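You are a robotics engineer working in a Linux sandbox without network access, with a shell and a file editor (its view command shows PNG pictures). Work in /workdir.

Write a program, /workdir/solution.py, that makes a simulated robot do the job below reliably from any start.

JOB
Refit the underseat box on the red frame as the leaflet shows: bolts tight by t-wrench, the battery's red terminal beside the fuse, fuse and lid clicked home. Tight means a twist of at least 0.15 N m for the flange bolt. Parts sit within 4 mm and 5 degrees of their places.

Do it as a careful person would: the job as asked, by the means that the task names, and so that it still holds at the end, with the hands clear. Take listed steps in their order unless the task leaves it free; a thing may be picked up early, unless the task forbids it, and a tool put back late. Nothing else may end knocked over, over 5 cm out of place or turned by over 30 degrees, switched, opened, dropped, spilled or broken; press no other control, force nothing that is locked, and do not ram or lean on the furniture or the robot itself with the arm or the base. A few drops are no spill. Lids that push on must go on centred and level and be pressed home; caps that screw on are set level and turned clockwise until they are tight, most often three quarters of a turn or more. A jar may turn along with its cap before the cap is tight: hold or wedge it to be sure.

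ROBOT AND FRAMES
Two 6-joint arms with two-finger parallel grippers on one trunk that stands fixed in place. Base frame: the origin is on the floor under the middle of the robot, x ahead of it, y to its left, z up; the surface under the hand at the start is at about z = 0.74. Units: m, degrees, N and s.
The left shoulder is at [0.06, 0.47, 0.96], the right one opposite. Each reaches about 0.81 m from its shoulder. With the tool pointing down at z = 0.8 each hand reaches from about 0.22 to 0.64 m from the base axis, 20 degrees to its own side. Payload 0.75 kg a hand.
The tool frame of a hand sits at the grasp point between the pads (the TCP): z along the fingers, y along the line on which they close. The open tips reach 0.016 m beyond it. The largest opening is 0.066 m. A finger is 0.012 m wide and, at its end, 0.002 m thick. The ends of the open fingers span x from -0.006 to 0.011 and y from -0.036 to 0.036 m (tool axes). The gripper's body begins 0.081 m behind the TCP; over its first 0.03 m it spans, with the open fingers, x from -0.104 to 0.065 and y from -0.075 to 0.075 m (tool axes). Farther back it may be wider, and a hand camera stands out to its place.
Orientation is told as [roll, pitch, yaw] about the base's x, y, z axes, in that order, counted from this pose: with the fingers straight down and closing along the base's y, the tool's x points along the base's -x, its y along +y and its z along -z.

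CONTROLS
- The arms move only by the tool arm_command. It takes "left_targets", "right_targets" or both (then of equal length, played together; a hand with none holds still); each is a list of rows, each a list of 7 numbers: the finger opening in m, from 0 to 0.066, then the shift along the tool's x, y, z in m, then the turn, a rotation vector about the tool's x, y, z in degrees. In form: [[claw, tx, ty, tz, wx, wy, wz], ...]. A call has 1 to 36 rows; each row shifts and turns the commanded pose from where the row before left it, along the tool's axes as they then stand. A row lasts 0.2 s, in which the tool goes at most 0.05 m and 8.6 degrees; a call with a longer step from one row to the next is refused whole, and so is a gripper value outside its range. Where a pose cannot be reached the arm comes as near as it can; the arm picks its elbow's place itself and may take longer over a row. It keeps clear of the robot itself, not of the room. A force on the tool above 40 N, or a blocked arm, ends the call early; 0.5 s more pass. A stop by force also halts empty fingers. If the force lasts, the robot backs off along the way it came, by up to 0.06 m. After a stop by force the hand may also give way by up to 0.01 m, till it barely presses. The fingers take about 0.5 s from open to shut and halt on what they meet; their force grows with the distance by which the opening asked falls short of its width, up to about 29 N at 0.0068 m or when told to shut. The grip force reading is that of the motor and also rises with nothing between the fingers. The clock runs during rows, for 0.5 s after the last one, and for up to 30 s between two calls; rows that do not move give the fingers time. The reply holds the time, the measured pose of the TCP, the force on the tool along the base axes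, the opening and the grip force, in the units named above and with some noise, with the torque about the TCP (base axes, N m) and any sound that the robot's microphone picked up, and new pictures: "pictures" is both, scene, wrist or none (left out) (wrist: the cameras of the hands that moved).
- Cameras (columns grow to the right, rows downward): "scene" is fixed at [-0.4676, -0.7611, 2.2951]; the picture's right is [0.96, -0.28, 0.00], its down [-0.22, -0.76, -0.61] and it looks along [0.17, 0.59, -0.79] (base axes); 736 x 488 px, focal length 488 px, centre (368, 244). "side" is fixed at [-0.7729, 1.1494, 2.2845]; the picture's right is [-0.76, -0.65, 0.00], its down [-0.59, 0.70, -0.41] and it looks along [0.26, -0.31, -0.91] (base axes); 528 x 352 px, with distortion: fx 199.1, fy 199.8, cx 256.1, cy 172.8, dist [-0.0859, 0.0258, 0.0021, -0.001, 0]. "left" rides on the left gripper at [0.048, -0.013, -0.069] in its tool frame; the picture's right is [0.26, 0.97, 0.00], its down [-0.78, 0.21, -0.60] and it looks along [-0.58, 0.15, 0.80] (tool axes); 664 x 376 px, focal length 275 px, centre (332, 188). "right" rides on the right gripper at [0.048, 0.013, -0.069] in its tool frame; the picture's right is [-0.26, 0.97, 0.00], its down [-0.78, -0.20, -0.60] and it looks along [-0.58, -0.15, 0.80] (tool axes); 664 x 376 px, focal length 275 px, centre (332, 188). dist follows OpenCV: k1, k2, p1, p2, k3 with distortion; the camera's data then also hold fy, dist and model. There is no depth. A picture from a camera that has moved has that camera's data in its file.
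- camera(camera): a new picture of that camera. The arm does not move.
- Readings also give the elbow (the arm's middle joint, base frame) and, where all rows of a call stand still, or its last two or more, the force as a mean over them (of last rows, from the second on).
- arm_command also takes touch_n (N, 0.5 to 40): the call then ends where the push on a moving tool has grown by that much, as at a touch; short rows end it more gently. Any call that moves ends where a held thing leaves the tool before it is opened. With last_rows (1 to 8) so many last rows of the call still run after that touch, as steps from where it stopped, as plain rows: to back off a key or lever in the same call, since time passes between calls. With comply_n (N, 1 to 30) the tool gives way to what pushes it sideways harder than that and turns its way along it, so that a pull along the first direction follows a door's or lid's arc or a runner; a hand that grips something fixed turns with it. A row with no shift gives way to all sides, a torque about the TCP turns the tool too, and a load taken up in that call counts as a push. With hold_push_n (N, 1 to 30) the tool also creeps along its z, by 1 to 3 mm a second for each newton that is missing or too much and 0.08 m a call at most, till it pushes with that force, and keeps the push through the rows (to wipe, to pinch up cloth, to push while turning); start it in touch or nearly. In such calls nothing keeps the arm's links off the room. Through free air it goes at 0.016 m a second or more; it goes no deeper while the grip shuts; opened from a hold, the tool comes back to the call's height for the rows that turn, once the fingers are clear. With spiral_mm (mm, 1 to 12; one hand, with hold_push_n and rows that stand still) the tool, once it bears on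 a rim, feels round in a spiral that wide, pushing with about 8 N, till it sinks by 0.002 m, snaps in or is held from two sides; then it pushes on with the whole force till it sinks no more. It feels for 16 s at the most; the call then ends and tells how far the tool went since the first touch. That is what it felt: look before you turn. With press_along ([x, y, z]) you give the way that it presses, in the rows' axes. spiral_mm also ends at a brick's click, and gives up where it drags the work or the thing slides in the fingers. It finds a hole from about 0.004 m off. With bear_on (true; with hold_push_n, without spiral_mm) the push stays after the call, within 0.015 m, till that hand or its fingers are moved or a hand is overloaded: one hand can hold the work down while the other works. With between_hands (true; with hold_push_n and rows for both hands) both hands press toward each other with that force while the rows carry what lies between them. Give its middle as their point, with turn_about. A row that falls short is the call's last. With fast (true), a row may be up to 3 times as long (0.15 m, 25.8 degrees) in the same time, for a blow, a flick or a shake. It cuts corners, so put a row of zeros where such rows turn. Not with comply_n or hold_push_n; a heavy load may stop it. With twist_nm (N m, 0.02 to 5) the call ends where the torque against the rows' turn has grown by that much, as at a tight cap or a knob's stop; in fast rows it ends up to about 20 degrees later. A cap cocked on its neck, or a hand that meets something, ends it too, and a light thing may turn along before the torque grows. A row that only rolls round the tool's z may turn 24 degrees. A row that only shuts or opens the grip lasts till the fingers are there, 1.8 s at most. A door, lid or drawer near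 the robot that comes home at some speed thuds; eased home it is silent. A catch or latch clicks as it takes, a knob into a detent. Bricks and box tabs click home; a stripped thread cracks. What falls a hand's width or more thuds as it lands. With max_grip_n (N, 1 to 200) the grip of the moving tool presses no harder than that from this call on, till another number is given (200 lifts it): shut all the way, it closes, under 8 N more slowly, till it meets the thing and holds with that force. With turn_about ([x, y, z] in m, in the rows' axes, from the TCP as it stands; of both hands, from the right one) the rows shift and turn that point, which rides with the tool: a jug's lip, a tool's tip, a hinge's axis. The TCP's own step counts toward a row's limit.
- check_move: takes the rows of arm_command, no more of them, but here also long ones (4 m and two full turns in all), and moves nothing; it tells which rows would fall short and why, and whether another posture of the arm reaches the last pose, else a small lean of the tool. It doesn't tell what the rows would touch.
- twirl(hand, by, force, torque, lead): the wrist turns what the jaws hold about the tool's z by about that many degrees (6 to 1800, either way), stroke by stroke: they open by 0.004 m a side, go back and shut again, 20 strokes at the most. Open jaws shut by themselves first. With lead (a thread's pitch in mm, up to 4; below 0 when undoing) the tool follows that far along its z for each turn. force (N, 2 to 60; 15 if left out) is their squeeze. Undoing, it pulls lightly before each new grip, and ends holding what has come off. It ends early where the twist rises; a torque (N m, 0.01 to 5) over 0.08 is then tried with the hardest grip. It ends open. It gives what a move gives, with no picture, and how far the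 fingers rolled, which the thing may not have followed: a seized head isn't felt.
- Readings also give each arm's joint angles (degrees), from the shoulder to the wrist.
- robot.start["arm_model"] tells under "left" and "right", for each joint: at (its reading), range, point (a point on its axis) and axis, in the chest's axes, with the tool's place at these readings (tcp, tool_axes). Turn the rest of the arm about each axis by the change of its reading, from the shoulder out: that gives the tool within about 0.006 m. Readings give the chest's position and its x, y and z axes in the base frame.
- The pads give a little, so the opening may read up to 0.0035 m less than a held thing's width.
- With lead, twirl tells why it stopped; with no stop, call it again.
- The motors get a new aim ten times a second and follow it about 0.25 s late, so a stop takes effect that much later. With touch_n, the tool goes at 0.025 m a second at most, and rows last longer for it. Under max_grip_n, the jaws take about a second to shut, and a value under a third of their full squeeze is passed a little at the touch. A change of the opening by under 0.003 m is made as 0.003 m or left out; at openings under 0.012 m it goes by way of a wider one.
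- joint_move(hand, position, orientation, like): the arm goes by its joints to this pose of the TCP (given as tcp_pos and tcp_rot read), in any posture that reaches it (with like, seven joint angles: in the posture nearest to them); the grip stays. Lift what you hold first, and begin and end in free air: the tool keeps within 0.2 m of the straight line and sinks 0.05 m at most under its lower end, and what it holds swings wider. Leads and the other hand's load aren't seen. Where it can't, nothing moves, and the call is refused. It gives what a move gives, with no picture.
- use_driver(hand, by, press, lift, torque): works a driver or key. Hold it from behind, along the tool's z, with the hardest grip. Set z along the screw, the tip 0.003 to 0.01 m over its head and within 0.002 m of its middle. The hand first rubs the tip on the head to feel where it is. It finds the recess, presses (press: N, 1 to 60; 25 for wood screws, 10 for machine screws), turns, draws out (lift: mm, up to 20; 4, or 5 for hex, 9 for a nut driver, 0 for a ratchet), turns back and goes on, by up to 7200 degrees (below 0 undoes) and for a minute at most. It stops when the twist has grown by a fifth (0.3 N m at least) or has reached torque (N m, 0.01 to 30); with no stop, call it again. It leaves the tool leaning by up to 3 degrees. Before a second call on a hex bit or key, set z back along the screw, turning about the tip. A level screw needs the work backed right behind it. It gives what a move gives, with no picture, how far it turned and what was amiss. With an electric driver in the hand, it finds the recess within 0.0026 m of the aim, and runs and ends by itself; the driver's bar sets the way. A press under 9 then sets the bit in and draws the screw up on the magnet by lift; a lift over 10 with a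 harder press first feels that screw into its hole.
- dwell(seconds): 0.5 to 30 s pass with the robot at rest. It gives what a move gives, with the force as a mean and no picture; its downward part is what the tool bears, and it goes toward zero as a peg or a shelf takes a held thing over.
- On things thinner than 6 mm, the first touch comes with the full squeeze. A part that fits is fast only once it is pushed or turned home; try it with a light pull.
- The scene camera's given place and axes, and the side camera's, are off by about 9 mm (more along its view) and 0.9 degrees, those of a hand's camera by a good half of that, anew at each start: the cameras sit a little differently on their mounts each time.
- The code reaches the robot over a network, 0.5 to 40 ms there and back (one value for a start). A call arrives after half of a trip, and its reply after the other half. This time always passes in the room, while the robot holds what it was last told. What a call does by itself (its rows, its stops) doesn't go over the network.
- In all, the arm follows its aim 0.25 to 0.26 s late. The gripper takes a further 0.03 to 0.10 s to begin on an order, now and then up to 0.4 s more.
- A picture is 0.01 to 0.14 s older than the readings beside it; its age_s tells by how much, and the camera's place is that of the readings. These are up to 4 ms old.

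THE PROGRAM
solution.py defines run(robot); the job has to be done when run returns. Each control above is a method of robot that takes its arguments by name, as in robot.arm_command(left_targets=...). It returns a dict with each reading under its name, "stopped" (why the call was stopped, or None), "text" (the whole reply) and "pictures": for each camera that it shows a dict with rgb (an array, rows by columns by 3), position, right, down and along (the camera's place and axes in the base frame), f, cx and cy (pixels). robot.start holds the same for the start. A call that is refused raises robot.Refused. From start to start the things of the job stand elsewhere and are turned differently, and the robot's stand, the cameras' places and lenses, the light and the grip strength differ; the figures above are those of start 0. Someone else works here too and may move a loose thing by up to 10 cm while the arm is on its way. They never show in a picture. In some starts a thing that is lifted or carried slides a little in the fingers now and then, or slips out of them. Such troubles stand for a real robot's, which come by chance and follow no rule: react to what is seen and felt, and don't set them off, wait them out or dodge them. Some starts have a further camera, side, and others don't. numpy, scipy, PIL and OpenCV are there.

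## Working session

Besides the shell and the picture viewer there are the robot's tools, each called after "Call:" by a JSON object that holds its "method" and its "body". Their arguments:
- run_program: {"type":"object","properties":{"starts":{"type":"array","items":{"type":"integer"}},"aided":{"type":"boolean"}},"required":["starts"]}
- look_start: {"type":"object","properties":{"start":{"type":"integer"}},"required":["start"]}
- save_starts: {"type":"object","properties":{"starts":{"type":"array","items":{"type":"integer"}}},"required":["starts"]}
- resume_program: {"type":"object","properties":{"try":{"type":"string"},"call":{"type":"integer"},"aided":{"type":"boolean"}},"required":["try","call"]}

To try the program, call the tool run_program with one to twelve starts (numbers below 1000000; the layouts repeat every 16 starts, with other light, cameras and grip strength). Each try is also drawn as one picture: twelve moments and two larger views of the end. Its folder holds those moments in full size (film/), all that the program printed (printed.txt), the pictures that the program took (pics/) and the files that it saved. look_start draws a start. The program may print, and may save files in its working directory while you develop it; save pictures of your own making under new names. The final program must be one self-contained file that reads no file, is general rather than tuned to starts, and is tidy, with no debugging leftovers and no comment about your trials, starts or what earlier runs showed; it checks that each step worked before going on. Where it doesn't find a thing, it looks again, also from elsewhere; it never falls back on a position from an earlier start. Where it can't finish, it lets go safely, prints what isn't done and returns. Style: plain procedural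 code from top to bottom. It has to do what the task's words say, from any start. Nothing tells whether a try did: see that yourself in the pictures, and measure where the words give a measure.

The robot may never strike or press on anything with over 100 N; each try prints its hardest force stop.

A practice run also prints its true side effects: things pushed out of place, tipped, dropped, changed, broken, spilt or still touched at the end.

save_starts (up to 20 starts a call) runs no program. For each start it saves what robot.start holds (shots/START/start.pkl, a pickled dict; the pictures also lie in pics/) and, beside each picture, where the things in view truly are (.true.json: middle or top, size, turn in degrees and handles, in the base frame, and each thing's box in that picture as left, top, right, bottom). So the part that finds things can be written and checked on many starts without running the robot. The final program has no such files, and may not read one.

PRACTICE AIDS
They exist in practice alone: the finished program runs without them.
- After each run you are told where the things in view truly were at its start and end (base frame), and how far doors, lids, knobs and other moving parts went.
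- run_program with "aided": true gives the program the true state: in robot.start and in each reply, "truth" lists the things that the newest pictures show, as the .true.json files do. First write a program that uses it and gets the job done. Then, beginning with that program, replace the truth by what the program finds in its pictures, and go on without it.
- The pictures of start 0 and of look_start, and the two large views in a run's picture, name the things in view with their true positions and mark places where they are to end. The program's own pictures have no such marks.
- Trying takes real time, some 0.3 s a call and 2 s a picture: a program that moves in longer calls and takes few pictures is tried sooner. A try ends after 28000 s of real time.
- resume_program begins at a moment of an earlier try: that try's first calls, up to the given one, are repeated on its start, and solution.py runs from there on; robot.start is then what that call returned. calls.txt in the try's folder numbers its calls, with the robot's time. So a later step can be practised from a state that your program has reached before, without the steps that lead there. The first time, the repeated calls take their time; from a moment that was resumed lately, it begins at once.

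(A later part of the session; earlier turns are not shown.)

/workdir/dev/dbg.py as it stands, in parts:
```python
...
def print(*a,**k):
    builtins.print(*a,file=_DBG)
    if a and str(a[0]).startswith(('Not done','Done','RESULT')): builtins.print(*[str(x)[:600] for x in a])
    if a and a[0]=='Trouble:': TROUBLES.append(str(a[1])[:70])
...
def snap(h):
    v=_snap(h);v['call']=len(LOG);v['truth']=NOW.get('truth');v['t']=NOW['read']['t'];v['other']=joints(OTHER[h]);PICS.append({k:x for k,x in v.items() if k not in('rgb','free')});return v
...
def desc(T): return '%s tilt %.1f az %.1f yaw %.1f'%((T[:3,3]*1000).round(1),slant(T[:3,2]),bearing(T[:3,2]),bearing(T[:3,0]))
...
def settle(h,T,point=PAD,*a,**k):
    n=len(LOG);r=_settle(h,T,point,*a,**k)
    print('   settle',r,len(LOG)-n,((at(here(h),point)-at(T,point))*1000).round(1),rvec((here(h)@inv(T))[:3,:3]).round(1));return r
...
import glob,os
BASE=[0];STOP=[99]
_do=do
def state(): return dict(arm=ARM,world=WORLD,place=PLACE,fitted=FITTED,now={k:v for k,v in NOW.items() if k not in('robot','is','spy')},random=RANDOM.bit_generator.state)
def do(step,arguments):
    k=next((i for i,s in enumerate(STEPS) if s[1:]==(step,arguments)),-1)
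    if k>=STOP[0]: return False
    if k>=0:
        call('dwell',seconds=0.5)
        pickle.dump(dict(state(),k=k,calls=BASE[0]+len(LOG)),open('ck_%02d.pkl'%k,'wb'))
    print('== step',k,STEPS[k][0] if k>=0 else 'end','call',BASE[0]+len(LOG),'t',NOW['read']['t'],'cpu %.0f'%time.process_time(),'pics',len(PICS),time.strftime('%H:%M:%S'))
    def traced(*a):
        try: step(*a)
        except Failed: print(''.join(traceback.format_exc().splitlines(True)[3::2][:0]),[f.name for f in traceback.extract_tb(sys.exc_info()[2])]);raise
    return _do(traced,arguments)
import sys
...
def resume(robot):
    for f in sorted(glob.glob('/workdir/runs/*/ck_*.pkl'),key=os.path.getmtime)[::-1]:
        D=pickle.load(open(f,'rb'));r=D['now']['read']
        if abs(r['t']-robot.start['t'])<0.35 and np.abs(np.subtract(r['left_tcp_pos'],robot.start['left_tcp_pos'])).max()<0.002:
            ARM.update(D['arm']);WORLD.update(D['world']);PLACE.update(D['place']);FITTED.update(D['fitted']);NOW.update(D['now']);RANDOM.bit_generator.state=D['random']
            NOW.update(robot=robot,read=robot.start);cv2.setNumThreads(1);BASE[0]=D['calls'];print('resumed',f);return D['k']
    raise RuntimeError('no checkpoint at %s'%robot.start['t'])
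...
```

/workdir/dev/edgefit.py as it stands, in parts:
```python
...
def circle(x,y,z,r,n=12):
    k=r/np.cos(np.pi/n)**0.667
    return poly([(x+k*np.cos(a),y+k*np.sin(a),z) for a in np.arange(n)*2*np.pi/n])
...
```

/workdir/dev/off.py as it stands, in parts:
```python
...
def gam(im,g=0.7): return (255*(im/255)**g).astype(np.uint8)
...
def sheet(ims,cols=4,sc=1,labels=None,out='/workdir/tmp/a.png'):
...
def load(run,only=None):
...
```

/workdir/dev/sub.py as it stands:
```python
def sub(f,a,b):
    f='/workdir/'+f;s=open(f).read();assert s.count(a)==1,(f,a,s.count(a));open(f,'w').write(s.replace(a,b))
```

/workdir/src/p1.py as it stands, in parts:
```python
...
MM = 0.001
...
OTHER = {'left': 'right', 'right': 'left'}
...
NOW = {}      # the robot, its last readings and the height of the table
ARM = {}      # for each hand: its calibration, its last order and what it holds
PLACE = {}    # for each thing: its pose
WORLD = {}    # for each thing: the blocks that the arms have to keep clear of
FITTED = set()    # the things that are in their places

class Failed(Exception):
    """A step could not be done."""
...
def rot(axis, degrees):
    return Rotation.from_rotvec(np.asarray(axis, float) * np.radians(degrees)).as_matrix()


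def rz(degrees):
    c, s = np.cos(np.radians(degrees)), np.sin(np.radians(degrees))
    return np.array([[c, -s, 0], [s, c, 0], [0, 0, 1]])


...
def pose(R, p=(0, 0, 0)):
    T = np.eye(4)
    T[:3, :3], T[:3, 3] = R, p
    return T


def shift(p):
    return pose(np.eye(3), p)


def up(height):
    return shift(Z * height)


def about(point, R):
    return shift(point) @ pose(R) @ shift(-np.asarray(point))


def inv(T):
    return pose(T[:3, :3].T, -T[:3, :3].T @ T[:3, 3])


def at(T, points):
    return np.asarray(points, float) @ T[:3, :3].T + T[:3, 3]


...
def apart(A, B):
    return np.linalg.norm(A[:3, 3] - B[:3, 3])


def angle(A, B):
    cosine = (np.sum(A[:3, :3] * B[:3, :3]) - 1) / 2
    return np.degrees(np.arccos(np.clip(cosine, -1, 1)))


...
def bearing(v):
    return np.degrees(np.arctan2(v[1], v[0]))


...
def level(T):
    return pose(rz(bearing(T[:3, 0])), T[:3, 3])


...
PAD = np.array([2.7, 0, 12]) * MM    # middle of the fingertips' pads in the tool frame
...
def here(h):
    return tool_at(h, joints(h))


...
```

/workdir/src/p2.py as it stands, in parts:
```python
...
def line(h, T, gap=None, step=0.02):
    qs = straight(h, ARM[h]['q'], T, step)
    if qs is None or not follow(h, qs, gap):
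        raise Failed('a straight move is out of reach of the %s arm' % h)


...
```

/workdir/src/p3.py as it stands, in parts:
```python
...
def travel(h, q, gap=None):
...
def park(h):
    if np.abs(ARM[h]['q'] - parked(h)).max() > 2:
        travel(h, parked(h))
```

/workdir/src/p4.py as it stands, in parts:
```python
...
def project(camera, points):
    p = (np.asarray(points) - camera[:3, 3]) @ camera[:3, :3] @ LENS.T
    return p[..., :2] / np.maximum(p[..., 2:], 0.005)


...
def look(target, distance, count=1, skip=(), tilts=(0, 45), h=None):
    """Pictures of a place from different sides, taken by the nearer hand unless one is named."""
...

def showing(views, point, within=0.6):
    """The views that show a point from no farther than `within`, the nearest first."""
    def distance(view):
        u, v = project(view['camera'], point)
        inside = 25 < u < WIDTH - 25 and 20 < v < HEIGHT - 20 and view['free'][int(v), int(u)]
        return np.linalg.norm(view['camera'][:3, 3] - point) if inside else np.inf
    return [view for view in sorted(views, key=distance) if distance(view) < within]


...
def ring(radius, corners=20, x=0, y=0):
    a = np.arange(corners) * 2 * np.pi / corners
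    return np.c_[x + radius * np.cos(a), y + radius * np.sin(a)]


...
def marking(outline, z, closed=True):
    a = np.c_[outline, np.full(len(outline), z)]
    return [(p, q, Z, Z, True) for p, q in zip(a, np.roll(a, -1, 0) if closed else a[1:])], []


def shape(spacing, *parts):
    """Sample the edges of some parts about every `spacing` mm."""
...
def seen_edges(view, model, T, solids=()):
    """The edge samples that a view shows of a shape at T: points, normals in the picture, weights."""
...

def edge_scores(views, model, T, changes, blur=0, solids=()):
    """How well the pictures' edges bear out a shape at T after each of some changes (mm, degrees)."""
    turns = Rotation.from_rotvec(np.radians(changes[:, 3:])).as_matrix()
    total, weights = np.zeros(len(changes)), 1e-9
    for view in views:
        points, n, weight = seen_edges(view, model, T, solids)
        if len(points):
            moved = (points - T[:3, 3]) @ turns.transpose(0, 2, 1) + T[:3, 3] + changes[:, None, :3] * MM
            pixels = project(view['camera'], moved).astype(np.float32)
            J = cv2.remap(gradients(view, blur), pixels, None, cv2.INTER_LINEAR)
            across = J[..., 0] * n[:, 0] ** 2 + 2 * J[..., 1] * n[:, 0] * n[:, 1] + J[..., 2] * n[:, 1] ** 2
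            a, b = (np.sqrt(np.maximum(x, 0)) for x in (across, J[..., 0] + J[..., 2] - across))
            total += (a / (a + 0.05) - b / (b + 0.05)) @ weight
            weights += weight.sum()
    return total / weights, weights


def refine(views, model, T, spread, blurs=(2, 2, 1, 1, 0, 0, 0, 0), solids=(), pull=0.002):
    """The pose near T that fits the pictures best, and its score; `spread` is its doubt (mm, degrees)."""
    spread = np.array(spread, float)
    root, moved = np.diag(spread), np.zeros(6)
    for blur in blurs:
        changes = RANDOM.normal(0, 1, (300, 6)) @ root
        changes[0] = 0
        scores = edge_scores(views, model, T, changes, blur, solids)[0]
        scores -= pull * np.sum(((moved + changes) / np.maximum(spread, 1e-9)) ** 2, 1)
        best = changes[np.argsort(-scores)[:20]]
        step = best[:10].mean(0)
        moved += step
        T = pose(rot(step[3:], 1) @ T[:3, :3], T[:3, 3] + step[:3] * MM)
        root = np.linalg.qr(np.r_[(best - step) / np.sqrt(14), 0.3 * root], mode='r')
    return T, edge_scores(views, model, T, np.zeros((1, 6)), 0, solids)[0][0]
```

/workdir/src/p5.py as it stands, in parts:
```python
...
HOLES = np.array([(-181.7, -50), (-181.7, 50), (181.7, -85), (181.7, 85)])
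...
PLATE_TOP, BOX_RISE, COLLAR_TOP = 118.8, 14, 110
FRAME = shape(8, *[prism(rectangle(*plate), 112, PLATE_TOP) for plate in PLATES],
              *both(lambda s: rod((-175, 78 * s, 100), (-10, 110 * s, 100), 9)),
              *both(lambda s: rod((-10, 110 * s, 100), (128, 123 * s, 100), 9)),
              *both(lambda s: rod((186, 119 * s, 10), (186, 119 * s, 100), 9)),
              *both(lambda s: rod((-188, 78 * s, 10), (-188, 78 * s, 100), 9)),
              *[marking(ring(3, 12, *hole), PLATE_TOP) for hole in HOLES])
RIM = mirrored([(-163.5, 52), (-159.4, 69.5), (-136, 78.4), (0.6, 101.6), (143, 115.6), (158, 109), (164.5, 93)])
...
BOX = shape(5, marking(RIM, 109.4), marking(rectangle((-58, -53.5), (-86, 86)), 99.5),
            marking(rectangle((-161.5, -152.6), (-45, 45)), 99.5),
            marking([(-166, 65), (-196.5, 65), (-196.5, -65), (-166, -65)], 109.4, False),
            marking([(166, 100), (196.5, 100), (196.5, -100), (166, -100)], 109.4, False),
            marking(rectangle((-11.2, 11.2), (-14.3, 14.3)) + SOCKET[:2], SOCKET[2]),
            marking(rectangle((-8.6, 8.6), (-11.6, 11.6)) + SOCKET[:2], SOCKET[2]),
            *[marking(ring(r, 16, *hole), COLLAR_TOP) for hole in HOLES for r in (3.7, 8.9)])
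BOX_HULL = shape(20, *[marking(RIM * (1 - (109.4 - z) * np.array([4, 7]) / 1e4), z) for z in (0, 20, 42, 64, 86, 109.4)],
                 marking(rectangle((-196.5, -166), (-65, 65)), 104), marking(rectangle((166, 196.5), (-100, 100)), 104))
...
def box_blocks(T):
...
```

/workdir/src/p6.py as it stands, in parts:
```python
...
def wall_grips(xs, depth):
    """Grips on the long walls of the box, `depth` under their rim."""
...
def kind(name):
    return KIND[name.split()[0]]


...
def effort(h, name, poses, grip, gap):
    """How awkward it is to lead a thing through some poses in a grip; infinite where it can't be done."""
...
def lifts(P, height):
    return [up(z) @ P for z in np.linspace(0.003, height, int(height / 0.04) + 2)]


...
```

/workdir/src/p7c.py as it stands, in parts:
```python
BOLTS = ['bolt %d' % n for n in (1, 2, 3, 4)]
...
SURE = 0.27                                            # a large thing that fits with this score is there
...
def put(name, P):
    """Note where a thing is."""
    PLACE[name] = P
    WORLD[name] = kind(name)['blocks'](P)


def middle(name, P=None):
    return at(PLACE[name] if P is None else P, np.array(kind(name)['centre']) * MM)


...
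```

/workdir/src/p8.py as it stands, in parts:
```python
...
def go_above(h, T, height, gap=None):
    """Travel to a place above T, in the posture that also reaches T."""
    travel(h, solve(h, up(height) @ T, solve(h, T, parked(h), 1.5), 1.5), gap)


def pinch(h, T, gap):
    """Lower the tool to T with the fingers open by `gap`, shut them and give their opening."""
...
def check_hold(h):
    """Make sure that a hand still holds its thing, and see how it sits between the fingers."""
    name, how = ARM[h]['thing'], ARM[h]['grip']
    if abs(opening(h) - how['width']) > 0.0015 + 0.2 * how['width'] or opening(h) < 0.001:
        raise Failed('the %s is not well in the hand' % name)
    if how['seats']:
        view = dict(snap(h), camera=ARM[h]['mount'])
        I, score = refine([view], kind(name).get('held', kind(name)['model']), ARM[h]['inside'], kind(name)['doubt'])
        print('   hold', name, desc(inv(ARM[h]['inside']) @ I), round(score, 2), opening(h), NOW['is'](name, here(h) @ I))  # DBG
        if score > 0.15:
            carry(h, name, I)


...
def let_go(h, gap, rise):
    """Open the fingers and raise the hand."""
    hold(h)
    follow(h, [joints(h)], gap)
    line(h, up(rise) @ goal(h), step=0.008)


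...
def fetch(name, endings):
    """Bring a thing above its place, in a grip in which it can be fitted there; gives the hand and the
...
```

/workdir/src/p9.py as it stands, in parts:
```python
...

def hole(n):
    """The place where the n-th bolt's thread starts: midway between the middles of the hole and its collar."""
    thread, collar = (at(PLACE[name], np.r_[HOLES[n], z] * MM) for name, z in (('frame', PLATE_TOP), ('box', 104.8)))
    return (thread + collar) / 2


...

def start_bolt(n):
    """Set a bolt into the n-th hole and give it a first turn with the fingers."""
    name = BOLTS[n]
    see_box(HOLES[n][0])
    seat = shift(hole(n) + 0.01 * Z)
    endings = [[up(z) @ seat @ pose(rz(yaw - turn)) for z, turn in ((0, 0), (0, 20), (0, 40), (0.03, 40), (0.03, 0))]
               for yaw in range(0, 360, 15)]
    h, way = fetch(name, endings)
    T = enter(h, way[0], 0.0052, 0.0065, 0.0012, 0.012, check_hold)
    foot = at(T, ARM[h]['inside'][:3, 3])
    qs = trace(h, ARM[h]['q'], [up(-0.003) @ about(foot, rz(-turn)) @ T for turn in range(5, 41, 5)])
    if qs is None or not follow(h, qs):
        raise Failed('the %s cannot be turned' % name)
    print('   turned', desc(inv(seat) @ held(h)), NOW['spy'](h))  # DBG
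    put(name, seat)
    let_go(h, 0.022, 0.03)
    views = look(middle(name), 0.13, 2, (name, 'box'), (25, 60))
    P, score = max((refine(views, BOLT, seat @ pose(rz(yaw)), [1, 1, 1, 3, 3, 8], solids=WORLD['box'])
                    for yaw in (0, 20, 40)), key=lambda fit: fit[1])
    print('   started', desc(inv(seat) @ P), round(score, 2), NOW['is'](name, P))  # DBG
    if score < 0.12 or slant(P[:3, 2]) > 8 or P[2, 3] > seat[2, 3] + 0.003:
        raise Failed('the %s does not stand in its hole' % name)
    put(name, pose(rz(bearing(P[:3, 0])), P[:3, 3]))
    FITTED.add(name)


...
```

Call:
{"method": "resume_program", "body": {"try": "040_start0", "call": 137, "aided": true}}

```text
start 0: the program ran to its end; ended at 2061 s after 1158 calls; force stops 0; side effects: none; picture: runs/041_start0/film.png
truly, at the start (base frame, m): underseat box middle [0.55, -0.319, 0.795], turned -29.0 degrees; slim battery middle [0.544, 0.352, 0.787], turned -114.0 degrees; flange bolt middle [0.442, 0.474, 0.747], turned -140.0 degrees; flange bolt middle [0.388, 0.484, 0.755], turned -108.0 degrees; flange bolt middle [0.429, 0.415, 0.747], turned 37.0 degrees; fuse block middle [0.307, 0.223, 0.748], turned -166.0 degrees; battery lid middle [0.597, 0.506, 0.749], turned 169.0 degrees; short t-wrench middle [0.395, 0.54, 0.83], turned 0.0 degrees; leaflet middle [0.794, 0.387, 0.873], turned -88.0 degrees
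truly, at the end (base frame, m): underseat box middle [0.496, 0.05, 0.809], turned -90.0 degrees; slim battery middle [0.544, 0.352, 0.787], turned -114.0 degrees; flange bolt middle [0.442, 0.474, 0.747], turned -140.0 degrees; flange bolt middle [0.388, 0.484, 0.755], turned -108.0 degrees; flange bolt middle [0.429, 0.415, 0.747], turned 37.0 degrees; fuse block middle [0.307, 0.223, 0.748], turned -166.0 degrees; battery lid middle [0.597, 0.506, 0.749], turned 169.0 degrees; lid middle [0.243, -0.661, 1.121], turned 177.0 degrees; spray can middle [0.243, -0.661, 1.037], turned 177.0 degrees; coolant bottle middle [0.382, -0.657, 1.059], turned 176.0 degrees; short t-wrench middle [0.395, 0.54, 0.83], turned 0.0 degrees; motor oil bottle middle [0.094, -0.655, 1.059], turned -180.0 degrees; motor oil bottle middle [-0.044, -0.655, 1.059], turned 177.0 degrees
Not done: lining up the box
RESULT t 2061.0 cpu 48 calls 1158 pics 185 troubles ['the box could not be lined up with the holes', 'the box could not be lined up with the holes', 'the box could not be lined up with the holes', 'the box could not be lined up with the holes', 'the box could not be lined up with the holes']
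```

```bash
cd /workdir; cat runs/041_start0/debug.txt | cut -c1-250 | head -70; grep "line up" runs/041_start0/debug.txt | tail -48
```

```text
resumed /workdir/runs/040_start0/ck_01.pkl
== step 1 the box on the frame call 138 t 307.0 cpu 1 pics 0 06:05:48
   see box [ 549.6 -319.2  739.9] tilt 0.7 az 59.7 yaw -28.4 0.51 | none
   pre box right [ 516.3 -413.7  838.8] tilt 159.7 az 135.6 yaw -32.7 [0.5 0.1 0.1] 0.42 | none
   settle True 3 [-0.3 -0.3  0.1] [-0.  -0.2 -0.1]
   settle True 1 [ 0.  -0.2  0.2] [ 0.2  0.3 -0. ]
   hold box [-0.6  1.3 -1.5] tilt 1.3 az 152.7 yaw 2.1 0.53 0.0038 | none
   hold box [-1.1  0.5  0.1] tilt 0.2 az 84.2 yaw -0.1 0.07 0.0042 | none
   settle False 4 [ 2.  -0.6  0.1] [-0.  -0.2 -0. ]
== step 2 lining up the box call 164 t 353.7 cpu 5 pics 5 06:06:09
   box [495.7  50.8 754. ] tilt 0.2 az -6.2 yaw -90.2 0.48 | none frame [496.9  48.9 740.8] tilt 0.1 az 52.9 yaw -90.2 0.39 rel [-1.9 -1.3 13.1] tilt 0.2 az 38.4 yaw 0.1
   line up 1 [[0.9, -1.5, 1.1], [0.9, -1.7, 1.4]]
   settle True 4 [-0.2  0.3  0.6] [ 0.1  0.1 -0. ]
   settle True 1 [ 0.6  0.3 -0.4] [ 0.2 -0.1  0. ]
   settle False 5 [-1.   0.9  0.1] [ 0.   0.1 -0.3]
   box [495.4  49.9 754.2] tilt 0.2 az -34.8 yaw -90.2 0.46 | none frame [496.8  51.3 741.1] tilt 0.3 az 62.2 yaw -90.1 0.36 rel [ 1.5 -1.5 13.1] tilt 0.4 az 9.6 yaw -0.0
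   line up 1 [[1.5, 2.1, 1.9], [1.5, 2.2, 2.1]]
   settle True 2 [ 0.4 -0.5  0.6] [ 0.1 -0.1 -0. ]
   settle True 1 [ 0.3 -0.3 -1. ] [ 0.1 -0.   0. ]
   settle False 5 [-0.6 -1.3 -0.1] [ 0.3 -0.2 -0.3]
   box [496.8  49.9 753.5] tilt 0.4 az 4.7 yaw -90.5 0.49 | none frame [496.1  49.  740.4] tilt 0.2 az 84.9 yaw -90.1 0.37 rel [-0.8  0.7 13.1] tilt 0.4 az 65.4 yaw -0.4
   line up 1 [[-0.3, -1.1, 0.9], [-0.3, 0.0, 2.0]]
   box [495.9  50.4 753.8] tilt 0.3 az 24.4 yaw -90.1 0.46 | none frame [499.4  48.1 739.8] tilt 0.2 az 74.1 yaw -90.3 0.36 rel [-2.2 -3.6 14. ] tilt 0.3 az 77.6 yaw 0.1
   line up -1 [[3.4, -2.0, -0.4], [3.4, -2.2, 0.0]]
   settle True 1 [ 0.3 -0.3  0.5] [0.  0.1 0. ]
   settle True 0 [ 0.4 -0.7 -0.3] [-0.1 -0.   0. ]
   settle False 5 [-2.1  1.2  0.2] [-0.4 -0.2  0.1]
   box [496.3  49.6 753.2] tilt 0.2 az -25.8 yaw -90.4 0.45 | none frame [501.6  49.5 739.2] tilt 0.2 az 64.4 yaw -90.3 0.26 rel [-0.1 -5.4 13.9] tilt 0.3 az 16.6 yaw -0.0
   line up -1 [[5.1, 0.5, -1.0], [5.1, 0.6, -0.9]]
   settle True 4 [ 0.1  0.2 -0. ] [-0.1 -0.2  0.3]
   settle True 1 [ 0.3 -0.9  0.5] [-0.2 -0.1 -0.1]
   settle False 5 [-4.  -0.4 -0.2] [-0.8 -0.2 -0.1]
   box [495.5  49.9 753. ] tilt 0.5 az -41.0 yaw -90.5 0.45 | none frame [499.9  49.4 738.7] tilt 0.2 az 55.8 yaw -90.1 0.28 rel [-0.5 -4.4 14.3] tilt 0.5 az 24.8 yaw -0.3
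   line up -1 [[3.0, 0.1, -2.0], [3.0, 0.7, -1.7]]
   settle False 4 [ 0.3  0.8 -0.1] [ 0.1 -0.   0.4]
   settle True 2 [ 0.6 -0.3 -0.3] [ 0.1 -0.1  0.3]
   settle False 5 [-2.  -0.3 -0.1] [-0.1 -0.1  0. ]
   box [495.2  49.8 753.1] tilt 0.3 az -19.8 yaw -90.5 0.48 | none frame [499.5  49.6 738.8] tilt 0.2 az 50.4 yaw -90.1 0.33 rel [-0.1 -4.3 14.3] tilt 0.3 az 38.7 yaw -0.4
   line up -1 [[2.6, 0.1, -1.4], [2.6, 0.8, -1.0]]
   settle True 0 [ 0.4 -0.   1.1] [-0.2 -0.2  0.2]
   settle True 2 [ 0.1  0.4 -1.1] [-0.2 -0.3 -0.1]
   settle False 5 [-1.7 -0.5 -0.1] [-0.2 -0.1  0.1]
   box [496.3  50.1 753.2] tilt 0.4 az -24.7 yaw -90.2 0.47 | none frame [498.9  50.1 739. ] tilt 0.1 az 41.3 yaw -90.1 0.29 rel [ 0.  -2.7 14.1] tilt 0.3 az 44.0 yaw -0.1
   line up -1 [[1.9, 0.4, -1.1], [1.9, 0.6, -0.7]]
   settle True 4 [ 0.5 -0.2 -0.6] [-0.1 -0.3  0.3]
   settle True 2 [ 0.6 -0.1  0.4] [-0.1  0.2 -0.2]
   settle False 5 [-1.4  0.  -0.1] [-0.5 -0.   0. ]
   box [496.8  50.3 754.2] tilt 0.2 az -35.6 yaw -90.2 0.48 | none frame [500.3  49.5 738.8] tilt 0.1 az 15.9 yaw -90.1 0.31 rel [-0.8 -3.5 15.3] tilt 0.2 az 14.2 yaw -0.1
   line up -1 [[3.2, -0.5, -1.9], [3.2, -0.4, -1.8]]
   settle True 4 [0.2 0.2 0.1] [-0.4 -0.7  0.1]
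   settle True 0 [ 0.1 -0.6  0.1] [-0.2 -0.2  0.1]
   settle False 5 [-2.9  0.5 -0.4] [-0.5 -0.2  0.1]
   box [496.3  49.5 753.3] tilt 0.2 az -15.8 yaw -90.4 0.46 | none frame [501.7  50.1 739. ] tilt 0.2 az 4.8 yaw -90.1 0.26 rel [ 0.6 -5.4 14.4] tilt 0.1 az 20.3 yaw -0.2
   line up -1 [[4.6, 0.5, -0.6], [4.6, 0.9, -0.6]]
   settle True 3 [-0.4  0.4 -0.6] [0.2 0.  0.1]
   settle True 0 [ 0.  -0.6  0.3] [-0.  -0.   0.1]
   settle False 5 [-3.4 -0.3  0.2] [-0.6  0.1 -0. ]
   box [496.3  50.1 752.9] tilt 0.1 az -23.3 yaw -90.4 0.48 | none frame [500.9  50.8 738.9] tilt 0.2 az -19.8 yaw -90.0 0.3 rel [ 0.7 -4.7 14. ] tilt 0.1 az -101.4 yaw -0.4
   line up -1 [[3.6, 0.3, 0.0], [3.6, 1.0, -0.1]]
   settle False 4 [ 1.4 -0.4 -0.1] [-0.2 -0.4  0. ]
   settle False 2 [ 1.  -1.1  1.7] [-0.3 -0.3  0.3]
   settle False 5 [-2.5 -0.2  0.1] [-0.4 -0.  -0.1]
   box [497.6  50.1 753.1] tilt 0.2 az -62.2 yaw -90.0 0.45 | none frame [500.8  50.7 738.4] tilt 0.2 az -27.2 yaw -90.0 0.31 rel [ 0.6 -3.2 14.6] tilt 0.1 az -52.9 yaw -0.0
   line up -1 [[3.3, 0.7, -0.8], [3.3, 0.8, -0.9]]
   settle False 4 [ 0.4  1.  -0.3] [ 0.2 -0.  -0. ]
   settle True 0 [ 0.6 -0.2  0.4] [ 0.1 -0.1  0.1]
   settle False 5 [-2.9  0.1  0. ] [-0.3 -0.3 -0.2]
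 ['traced', 'line_up_box']
Trouble: the box could not be lined up with the holes
   box [495.7  50.3 753.3] tilt 0.3 az 0.8 yaw -90.3 0.48 | none frame [498.3  50.1 737.8] tilt 0.2 az -31.9 yaw -90.1 0.46 rel [-0.2 -2.7 15.5] tilt 0.1 az 137.0 yaw -0.2
   line up 1 [[3.1, -0.7, -2.0], [3.2, -0.1, -1.7]]
   line up 1 [[2.0, -1.1, -2.3], [2.0, -0.3, -1.6]]
   line up 1 [[0.7, -0.2, 0.4], [0.7, 0.3, 0.5]]
   line up -1 [[2.8, -0.7, 1.2], [2.8, -0.9, 1.1]]
   line up -1 [[1.6, 0.2, 0.5], [1.6, 0.2, 0.6]]
   line up -1 [[-3.2, 0.7, -0.1], [-3.2, 0.9, 0.1]]
   line up -1 [[-1.0, 0.1, 0.5], [-1.0, -0.3, 0.7]]
   line up 1 [[0.8, -0.9, 1.3], [0.8, -1.6, 1.3]]
   line up 1 [[1.6, -0.3, 0.8], [1.6, -1.8, 0.8]]
   line up 1 [[1.5, -0.5, 0.5], [1.5, -1.1, 0.5]]
   line up -1 [[5.7, 0.2, 1.9], [5.7, -0.6, 2.0]]
   line up -1 [[5.2, 0.5, -0.4], [5.2, 0.6, -0.4]]
   line up 1 [[3.5, -1.0, -0.3], [3.5, -0.6, -0.7]]
   line up 1 [[0.7, -1.2, 0.4], [0.7, -1.5, 0.3]]
   line up 1 [[-1.0, 2.3, -0.1], [-1.0, 2.0, 0.8]]
   line up 1 [[0.4, 2.5, 1.3], [0.4, 3.1, 1.8]]
   line up 1 [[-0.7, 2.8, 1.2], [-0.7, 2.4, 1.6]]
   line up 1 [[0.9, -1.1, 0.3], [0.9, -0.7, 1.2]]
   line up -1 [[3.6, 0.1, 0.4], [3.6, 0.3, 0.7]]
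   line up -1 [[3.1, 0.3, -0.3], [3.1, 0.5, -0.1]]
   line up -1 [[3.7, 0.2, -0.4], [3.7, 0.7, -0.2]]
   line up -1 [[3.6, -1.5, -1.5], [3.6, -1.6, -1.6]]
   line up -1 [[3.2, -1.0, -2.1], [3.2, -0.6, -2.0]]
   line up -1 [[2.3, -1.1, -2.9], [2.3, -0.1, -2.9]]
   line up 1 [[2.7, -0.7, -2.1], [2.8, -0.1, -1.1]]
   line up 1 [[0.4, 0.1, -1.3], [0.4, 0.8, -0.7]]
   line up -1 [[2.1, 0.1, -2.0], [2.1, 0.2, -1.7]]
   line up -1 [[3.5, -0.6, -1.1], [3.5, -0.1, -0.9]]
   line up -1 [[4.0, -1.0, -2.5], [4.0, -0.8, -2.5]]
   line up -1 [[4.0, -0.9, -2.0], [4.0, -0.3, -2.1]]
   line up -1 [[3.1, -0.3, -1.6], [3.1, 0.4, -1.6]]
   line up -1 [[2.8, -1.5, -2.4], [2.8, -0.8, -2.3]]
   line up -1 [[3.5, 0.5, -2.4], [3.5, 1.5, -2.3]]
   line up -1 [[3.0, -0.6, -1.9], [3.0, 0.4, -1.8]]
   line up -1 [[4.7, 0.5, -2.5], [4.7, 1.1, -2.4]]
   line up -1 [[3.7, 0.2, -1.2], [3.7, 0.8, -0.9]]
   line up 1 [[3.1, -0.2, -0.5], [3.1, -0.6, 0.8]]
   line up 1 [[0.8, -0.8, -0.5], [0.8, -0.6, 0.8]]
   line up 1 [[0.3, -0.6, 1.0], [0.3, 0.5, 1.8]]
   line up -1 [[1.2, -0.5, 0.9], [1.2, -0.2, 1.1]]
   line up -1 [[-2.3, 0.2, 1.4], [-2.3, 0.6, 1.5]]
   line up -1 [[-3.1, -0.2, 1.1], [-3.1, 0.0, 1.1]]
   line up -1 [[-0.9, 0.7, 1.6], [-0.9, 0.6, 1.9]]
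   line up 1 [[-3.0, -1.1, 1.5], [-3.0, -1.4, 2.4]]
   line up 1 [[0.6, -0.6, 1.3], [0.6, -0.8, 2.2]]
   line up -1 [[7.1, 0.6, 0.9], [7.1, -0.5, 1.5]]
   line up -1 [[4.0, -2.0, 0.2], [4.0, -2.4, 0.7]]
   line up -1 [[4.4, -2.0, -0.8], [4.4, -1.9, -0.4]]
```

```bash
cd /workdir; export OMP_NUM_THREADS=1; cat > tmp/t42.py <<'E'
exec(open('/workdir/dev/off.py').read())
V,L=load('041_start0',lambda v:v['call']<140)
V=[v for v in V if 'rgb' in v][5:];print(len(V))
B=pose(rz(-90.2),[0.4957,0.0503,0.7538]);F=pose(rz(-90.1),[0.4957,0.05,0.74])
ims=[]
for v in V[:3]+V[9:12]:
    im=gam(v['rgb'],0.7).copy()
    P,n,w=seen_edges(v,FRAME,F,box_blocks(B))
    for p in project(v['camera'],P): cv2.circle(im,tuple((p*4).round().astype(int).tolist()),3,(0,255,0),-1,shift=2)
    ims.append(im)
sheet(ims,2)
E
python tmp/t42.py
```

```text
18
```

View /workdir/tmp/a.png

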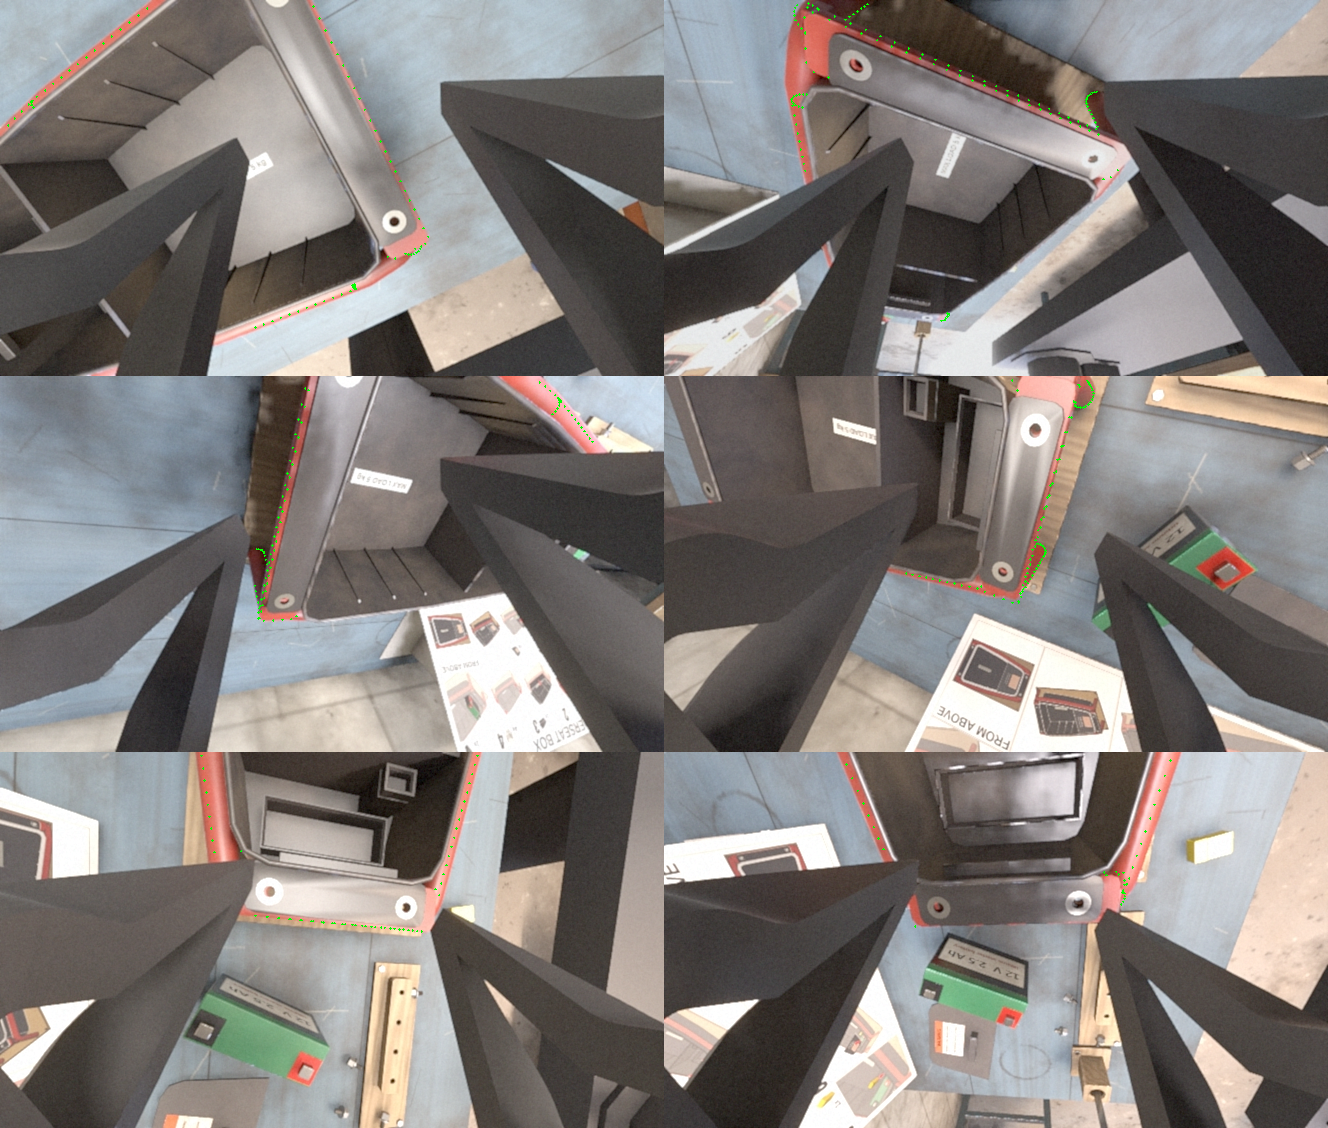

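```bash
cd /workdir; python - <<'E'
exec(open('/workdir/dev/sub.py').read())
sub('src/p4.py','''def edge_scores(views, model, T, changes, blur=0, solids=()):
    """How well the pictures' edges bear out a shape at T after each of some changes (mm, degrees)."""
''','''def edge_scores(views, model, T, changes, blur=0, solids=(), pivot=None):
    """How well the pictures' edges bear out a shape at T after each of some changes (mm, degrees)."""
    pivot = T[:3, 3] if pivot is None else pivot
''')
sub('src/p4.py',"(points - T[:3, 3]) @ turns.transpose(0, 2, 1) + T[:3, 3] +","(points - pivot) @ turns.transpose(0, 2, 1) + pivot +")
sub('src/p4.py',"solids=(), pull=0.002):","solids=(), pull=0.002, pivot=None):")
sub('src/p4.py',"scores = edge_scores(views, model, T, changes, blur, solids)[0]","scores = edge_scores(views, model, T, changes, blur, solids, pivot)[0]")
sub('src/p4.py',"T = pose(rot(step[3:], 1) @ T[:3, :3], T[:3, 3] + step[:3] * MM)","T = shift(step[:3] * MM) @ about(T[:3, 3] if pivot is None else pivot, rot(step[3:], 1)) @ T")
sub('src/p4.py','''def showing(views''','''def look_again(view):
    travel(view['hand'], view['q'], 0.066)
    return snap(view['hand'])


def showing(views''')
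sub('src/p8.py',"ARM[h]['inside'], kind(name)['doubt'])","ARM[h]['inside'], kind(name)['doubt'],\n                          pivot=PAD)")
sub('src/p5.py',"BOX_HULL =","THREAD = shape(1, marking(ring(2.9, 16), 0))\nCOLLAR = shape(1.5, marking(ring(3.7, 16), 0), marking(ring(8.9, 24), 0))\nBOX_HULL =")
s=open('src/p9.py').read()
a=s.index("def hole(n):");b=s.index("def start_bolt")
s=s[:a]+'''def hole(name, n, height):
    return at(PLACE[name], np.r_[HOLES[n], height] * MM)


def see_ring(views, model, point):
    """The middle of a hole or collar that is expected at a point."""
    T, score = refine(views, model, shift(point), [2, 2, 0.7, 0, 0, 0], (3, 2, 2, 1, 1, 0, 0, 0))
    print('   ring', ((T[:3, 3] - point) * 1000).round(1), round(score, 2))  # DBG
    if score < 0.15:
        raise Failed('a hole for a bolt is not seen')
    return T[:3, 3]


def see_box(x):
    """Look at the part of the box around x (mm), and note where the box is as seen from there."""
    views = look(at(PLACE['box'], np.array([x, 0, 105]) * MM), 0.2, 3, ('box', 'frame', 'battery'), (0, 40))
    B, score = refine(views, BOX, PLACE['box'], [2, 2, 1, 0.3, 0.2, 0.5])
    print('   box', desc(B), round(score, 2), NOW['is']('box', B))  # DBG
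    if score < SURE:
        raise Failed('the box is not seen on the frame')
    put('box', B)


def fit_box():
    """Clear the frame, note where two of its holes are, and lower the box into it."""
    seat = level(PLACE['frame']) @ up(BOX_RISE * MM)
    for name in ['fuse'] + BOLTS:
        if name in WORLD and cv2.pointPolygonTest(np.float32(RIM), at(inv(seat), middle(name))[:2] / MM, True) > -45:
            fetch(name, [])
    for n in {0, 2} - set(THREADS):
        views = look(hole('frame', n, PLATE_TOP), 0.15, 3, ('frame',), (0, 35))
        THREADS[n] = see_ring(views, THREAD, hole('frame', n, PLATE_TOP)), views
    first, second = THREADS[0][0], THREADS[2][0]
    R = rz(bearing(second - first) - bearing(HOLES[2] - HOLES[0]))
    seat = pose(R, (first + second) / 2 - R @ np.r_[(HOLES[0] + HOLES[2]) / 2, PLATE_TOP - BOX_RISE] * MM)
    h, _ = fetch('box', [lifts(up(0.02) @ seat, 0.125)])
    T = seat @ inv(ARM[h]['inside'])
    line(h, up(0.03) @ T, step=0.008)
    settle(h, up(0.03) @ T, ARM[h]['centre'], 0.0015, 0.15, 4)
    line(h, up(0.006) @ T, step=0.004)
    put('box', seat)
    let_go(h, 0.012, 0.06)
    see_box(0)
    if apart(PLACE['box'], seat) > 0.006 or angle(PLACE['box'], seat) > 2:
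        raise Failed('the box does not sit on the frame')
    FITTED.add('box')


def collar_error(n):
    """How far the n-th collar has to move to be over its hole, as seen from where the hole was seen."""
    thread, views = THREADS[n]
    park(OTHER[views[0]['hand']])
    above = thread + (COLLAR_TOP + BOX_RISE - PLATE_TOP) * MM * Z
    return (above - see_ring([look_again(view) for view in views], COLLAR, above)) * [1, 1, 0]


def drag_box(end, by):
    """Take the wall of the box near one of its ends, and shift it a little."""
    options = [(effort(h, 'box', lifts(PLACE['box'], 0.03), how, 0.014), h, how)
               for h in HANDS for how in wall_grips((105 * end, 120 * end), 4)]
    cost, h, how = min(options, key=lambda option: option[0])
    if np.isinf(cost):
        raise Failed('no hand reaches the end of the box')
    park(OTHER[h])
    T = PLACE['box'] @ how['tool']
    go_above(h, T, 0.03, 0.014)
    pinch(h, T, 0.014)
    slide = ((here(h) - T)[:3, 3] @ T[:3, 1]) * T[:3, 1]
    settle(h, shift((by - slide) * [1, 1, 0]) @ here(h), tolerance=0.0004, tries=5)
    let_go(h, 0.014, 0.03)


def line_up_box():
    """Bring the collars of the box over the frame's holes."""
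    for attempt in range(8):
        errors = {np.sign(HOLES[n][0]): collar_error(n) for n in THREADS}
        print('   line up', {k: (e * 1000).round(1) for k, e in errors.items()})  # DBG
        end = max(errors, key=lambda end: np.linalg.norm(errors[end]))
        if np.linalg.norm(errors[end]) < 0.0011 + 0.00015 * attempt:
            return
        see_box(140 * end)
        drag_box(end, 0.85 * errors[end])
    raise Failed('the box could not be lined up with the holes')


'''+s[b:]
s=s.replace("""    see_box(HOLES[n][0])
    seat = shift(hole(n) + 0.01 * Z)
""","""    collar = hole('box', n, COLLAR_TOP)
    seat = shift(see_ring(look(collar, 0.15, 3, ('box', 'frame'), (0, 40)), COLLAR, collar) + 0.0048 * Z)
""")
open('src/p9.py','w').write(s)
sub('src/p1.py',"FITTED = set()","THREADS = {}  # for two of the frame's holes: their place, and the views that showed them\nFITTED = set()")
sub('dev/dbg.py',"fitted=FITTED,","fitted=FITTED,threads={n:(p,[{k:v[k] for k in('hand','q')} for v in V]) for n,(p,V) in THREADS.items()},")
sub('dev/dbg.py',"FITTED.update(D['fitted']);","FITTED.update(D['fitted']);THREADS.update(D.get('threads',{}));")
sub('dev/dbg.py',"""    return _do(traced,arguments)""","""    n=[0]
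    def limited(*a):
        n[0]+=1
        if n[0]>TRIES[0] and k>=0: raise KeyboardInterrupt
        traced(*a)
    try: return _do(limited,arguments)
    except KeyboardInterrupt: return False""")
sub('dev/dbg.py',"STOP=[99]","STOP=[99];TRIES=[9]")
E
echo "STOP[0]=4;TRIES[0]=1" > dev/stop.py; dev/mk.sh dbg stop
```

```text
(no output)
```

Call:
{"method": "resume_program", "body": {"try": "040_start0", "call": 137, "aided": true}}

```text
start 0: the program ran to its end; ended at 666 s after 162 calls; force stops 0; side effects: tub bolt is still touched; picture: runs/042_start0/film.png
truly, at the start (base frame, m): underseat box middle [0.55, -0.319, 0.795], turned -29.0 degrees; slim battery middle [0.544, 0.352, 0.787], turned -114.0 degrees; flange bolt middle [0.442, 0.474, 0.747], turned -140.0 degrees; flange bolt middle [0.388, 0.484, 0.755], turned -108.0 degrees; flange bolt middle [0.429, 0.415, 0.747], turned 37.0 degrees; fuse block middle [0.307, 0.223, 0.748], turned -166.0 degrees; battery lid middle [0.597, 0.506, 0.749], turned 169.0 degrees; short t-wrench middle [0.395, 0.54, 0.83], turned 0.0 degrees; leaflet middle [0.794, 0.387, 0.873], turned -88.0 degrees
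truly, at the end (base frame, m): underseat box middle [0.494, 0.051, 0.809], turned -90.0 degrees; slim battery middle [0.544, 0.352, 0.787], turned -114.0 degrees; flange bolt middle [0.283, -0.002, 1.047], turned 151.0 degrees; fuse block middle [0.307, 0.223, 0.748], turned -166.0 degrees; battery lid middle [0.597, 0.506, 0.749], turned 169.0 degrees; lid middle [0.243, -0.661, 1.121], turned 177.0 degrees; spray can middle [0.243, -0.661, 1.037], turned 177.0 degrees; coolant bottle middle [0.382, -0.657, 1.059], turned 176.0 degrees; lid middle [0.382, -0.657, 1.163], turned 176.0 degrees; motor oil bottle middle [0.094, -0.655, 1.059], turned -180.0 degrees; motor oil bottle middle [-0.044, -0.655, 1.059], turned 177.0 degrees
Not done: starting bolt 1
RESULT t 666.2 cpu 31 calls 162 pics 44 troubles ['there is no free way for the left arm', 'there is no place for the bolt 1', 'there is no place for the bolt 1', 'there is no place for the bolt 1', 'there is no place for the bolt 1', 'there is no place for the bolt 1', 'there is no place for the bolt 1', 'there is no place for the bolt 1', 'there is no place for the bolt 1', 'there is no place for the bolt 1']
```

```bash
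cd /workdir; cat runs/042_start0/debug.txt | cut -c1-250 | head -120
```

```text
resumed /workdir/runs/040_start0/ck_01.pkl
== step 1 the box on the frame call 138 t 307.0 cpu 0 pics 0 06:19:18
   ring [-1.5 -0.6 -0.1] 0.31
   ring [-0.4 -0.8 -0.6] 0.29
   see box [ 549.7 -320.4  739.5] tilt 0.1 az 77.8 yaw -29.2 0.48 | none
   pre box right [ 514.6 -415.3  837.3] tilt 159.6 az 133.3 yaw -33.2 [0.  2.1 0.1] 0.41 | none
   settle True 3 [-0.4 -0.2  0.8] [-0.2  0.1 -0. ]
   settle True 2 [-0.3 -0.  -1.2] [-0.  -0.3  0.3]
   hold box [-4.3 -8.3 -9.7] tilt 5.6 az 94.1 yaw 2.5 0.54 0.0038 | none
   hold box [-1.3 -1.6 -1.1] tilt 0.8 az 52.7 yaw 0.7 0.67 0.0038 | none
   settle True 0 [0.8 0.1 1. ] [ 0.  -0.1  0. ]
   box [496.1  50.4 753.6] tilt 0.1 az 130.0 yaw -90.4 0.5 | none
== step 2 lining up the box call 182 t 398.6 cpu 6 pics 14 06:19:52
   ring [ 2.2  0.8 -0.5] 0.52
   ring [ 0.5  0.  -0.5] 0.52
   line up {np.float64(-1.0): array([-2.2, -0.8,  0. ]), np.float64(1.0): array([-0.5, -0. ,  0. ])}
   box [496.2  50.2 753.6] tilt 0.1 az 111.2 yaw -90.3 0.48 | none
   settle True 3 [ 0.1 -0.2  0.5] [-0.1 -0.1 -0.2]
   settle True 0 [0.1 0.4 0. ] [ 0.  -0.1  0.1]
   settle True 5 [ 0.   0.2 -0.3] [-0.   0.2  0.2]
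   ring [-0.3  0.6 -0.5] 0.52
   ring [-0.4 -0.1 -0.8] 0.52
   line up {np.float64(-1.0): array([ 0.3, -0.6,  0. ]), np.float64(1.0): array([0.4, 0.1, 0. ])}
== step 3 starting bolt 1 call 230 t 489.7 cpu 8 pics 29 06:20:22
   ring [-2.1 -0.   0.6] 0.51
   see bolt 1 [442.5 473.7 746.8] tilt 102.9 az 157.7 yaw -92.9 0.59 | TRUE off [ 1.  -0.5 -0.1] yaw -140 tilt 106
   see battery [544.5 351.9 740.3] tilt 0.1 az -124.9 yaw -114.4 0.0 | TRUE off [ 0.5 -0.2 -3.3] yaw -114 tilt 0
   see battery [544.8 351.8 739.9] tilt 0.1 az -149.9 yaw -114.4 0.48 | TRUE off [ 0.7 -0.2 -3.8] yaw -114 tilt 0
   see lid [597.5 505.5 741. ] tilt 0.1 az 8.5 yaw 169.3 0.45 | TRUE off [ 0.6 -0.5  1. ] yaw 169 tilt 0
   pre bolt 1 left [442.5 473.7 757.9] tilt 176.9 az 157.7 yaw 157.7 [ 0.3 -0.1  0. ] 0.23 | TRUE off [ 1.3 -0.6 -0.1] yaw -140 tilt 106
   settle True 1 [-0.6  0.  -0.1] [ 0.1  0.1 -0.3]
   settle True 2 [-0.1  0.8 -0.2] [0.2 0.1 0.2]
   put down bolt 1 [282.7  -3.7 747.8] tilt 106.0 az 80.0 yaw -100.0
   see bolt 1 [282.4  -2.2 747.1] tilt 103.5 az 67.3 yaw 177.6 0.6 | TRUE off [ 0.2 -0.7  0.2] yaw 131 tilt 107
   pre bolt 1 left [282.5  -2.  758.1] tilt 177.5 az 67.3 yaw 67.3 [-0.3  0.2 -0.1] 0.22 | TRUE off [-0.1 -0.4  0.1] yaw 131 tilt 107
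   settle True 0 [ 0.3 -0.1  0.8] [-0.2  0.   0.1]
   settle True 2 [ 0.3 -0.7  0.2] [-0.5 -0.  -0. ]
   put down bolt 1 [282.7  -3.7 747.8] tilt 106.0 az 80.0 yaw -100.0
   see bolt 1 [282.7  -2.2 747.1] tilt 102.6 az 79.3 yaw -170.5 0.62 | TRUE off [-0.4  0.4  0.2] yaw 143 tilt 107
   pre bolt 1 left [284.8   9.3 755.4] tilt 125.4 az -100.7 yaw 79.3 [-0.   0.6 -0.1] 0.34 | TRUE off [-0.5  1.   0. ] yaw 143 tilt 107
   settle True 1 [-0.4 -0.   0.2] [-0.1 -0.6 -0.2]
   settle True 0 [-0.3 -0.5  0.5] [-0.3  0.4  0.1]
   hold bolt 1 [ 0.4 -1.2  1.4] tilt 5.6 az 163.5 yaw -1.6 0.47 0.0126 | TRUE off [ 1.8  0.8 -0.9] yaw 151 tilt 102
 ['traced', 'start_bolt', 'fetch', 'go_above', 'travel']
Trouble: there is no free way for the left arm
Trouble: there is no place for the bolt 1
Trouble: there is no place for the bolt 1
Trouble: there is no place for the bolt 1
Trouble: there is no place for the bolt 1
== step -1 end call 294 t 657.1 cpu 31 pics 44 06:21:30
 ['traced', 'recover', 'ways_on']
Trouble: there is no place for the bolt 1
Trouble: there is no place for the bolt 1
Trouble: there is no place for the bolt 1
Trouble: there is no place for the bolt 1
Trouble: there is no place for the bolt 1
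Not done: starting bolt 1
RESULT t 666.2 cpu 31 calls 162 pics 44 troubles ['there is no free way for the left arm', 'there is no place for the bolt 1', 'there is no place for the bolt 1', 'there is no place for the bolt 1', 'there is no place for the bolt 1', 'there is no pl
```

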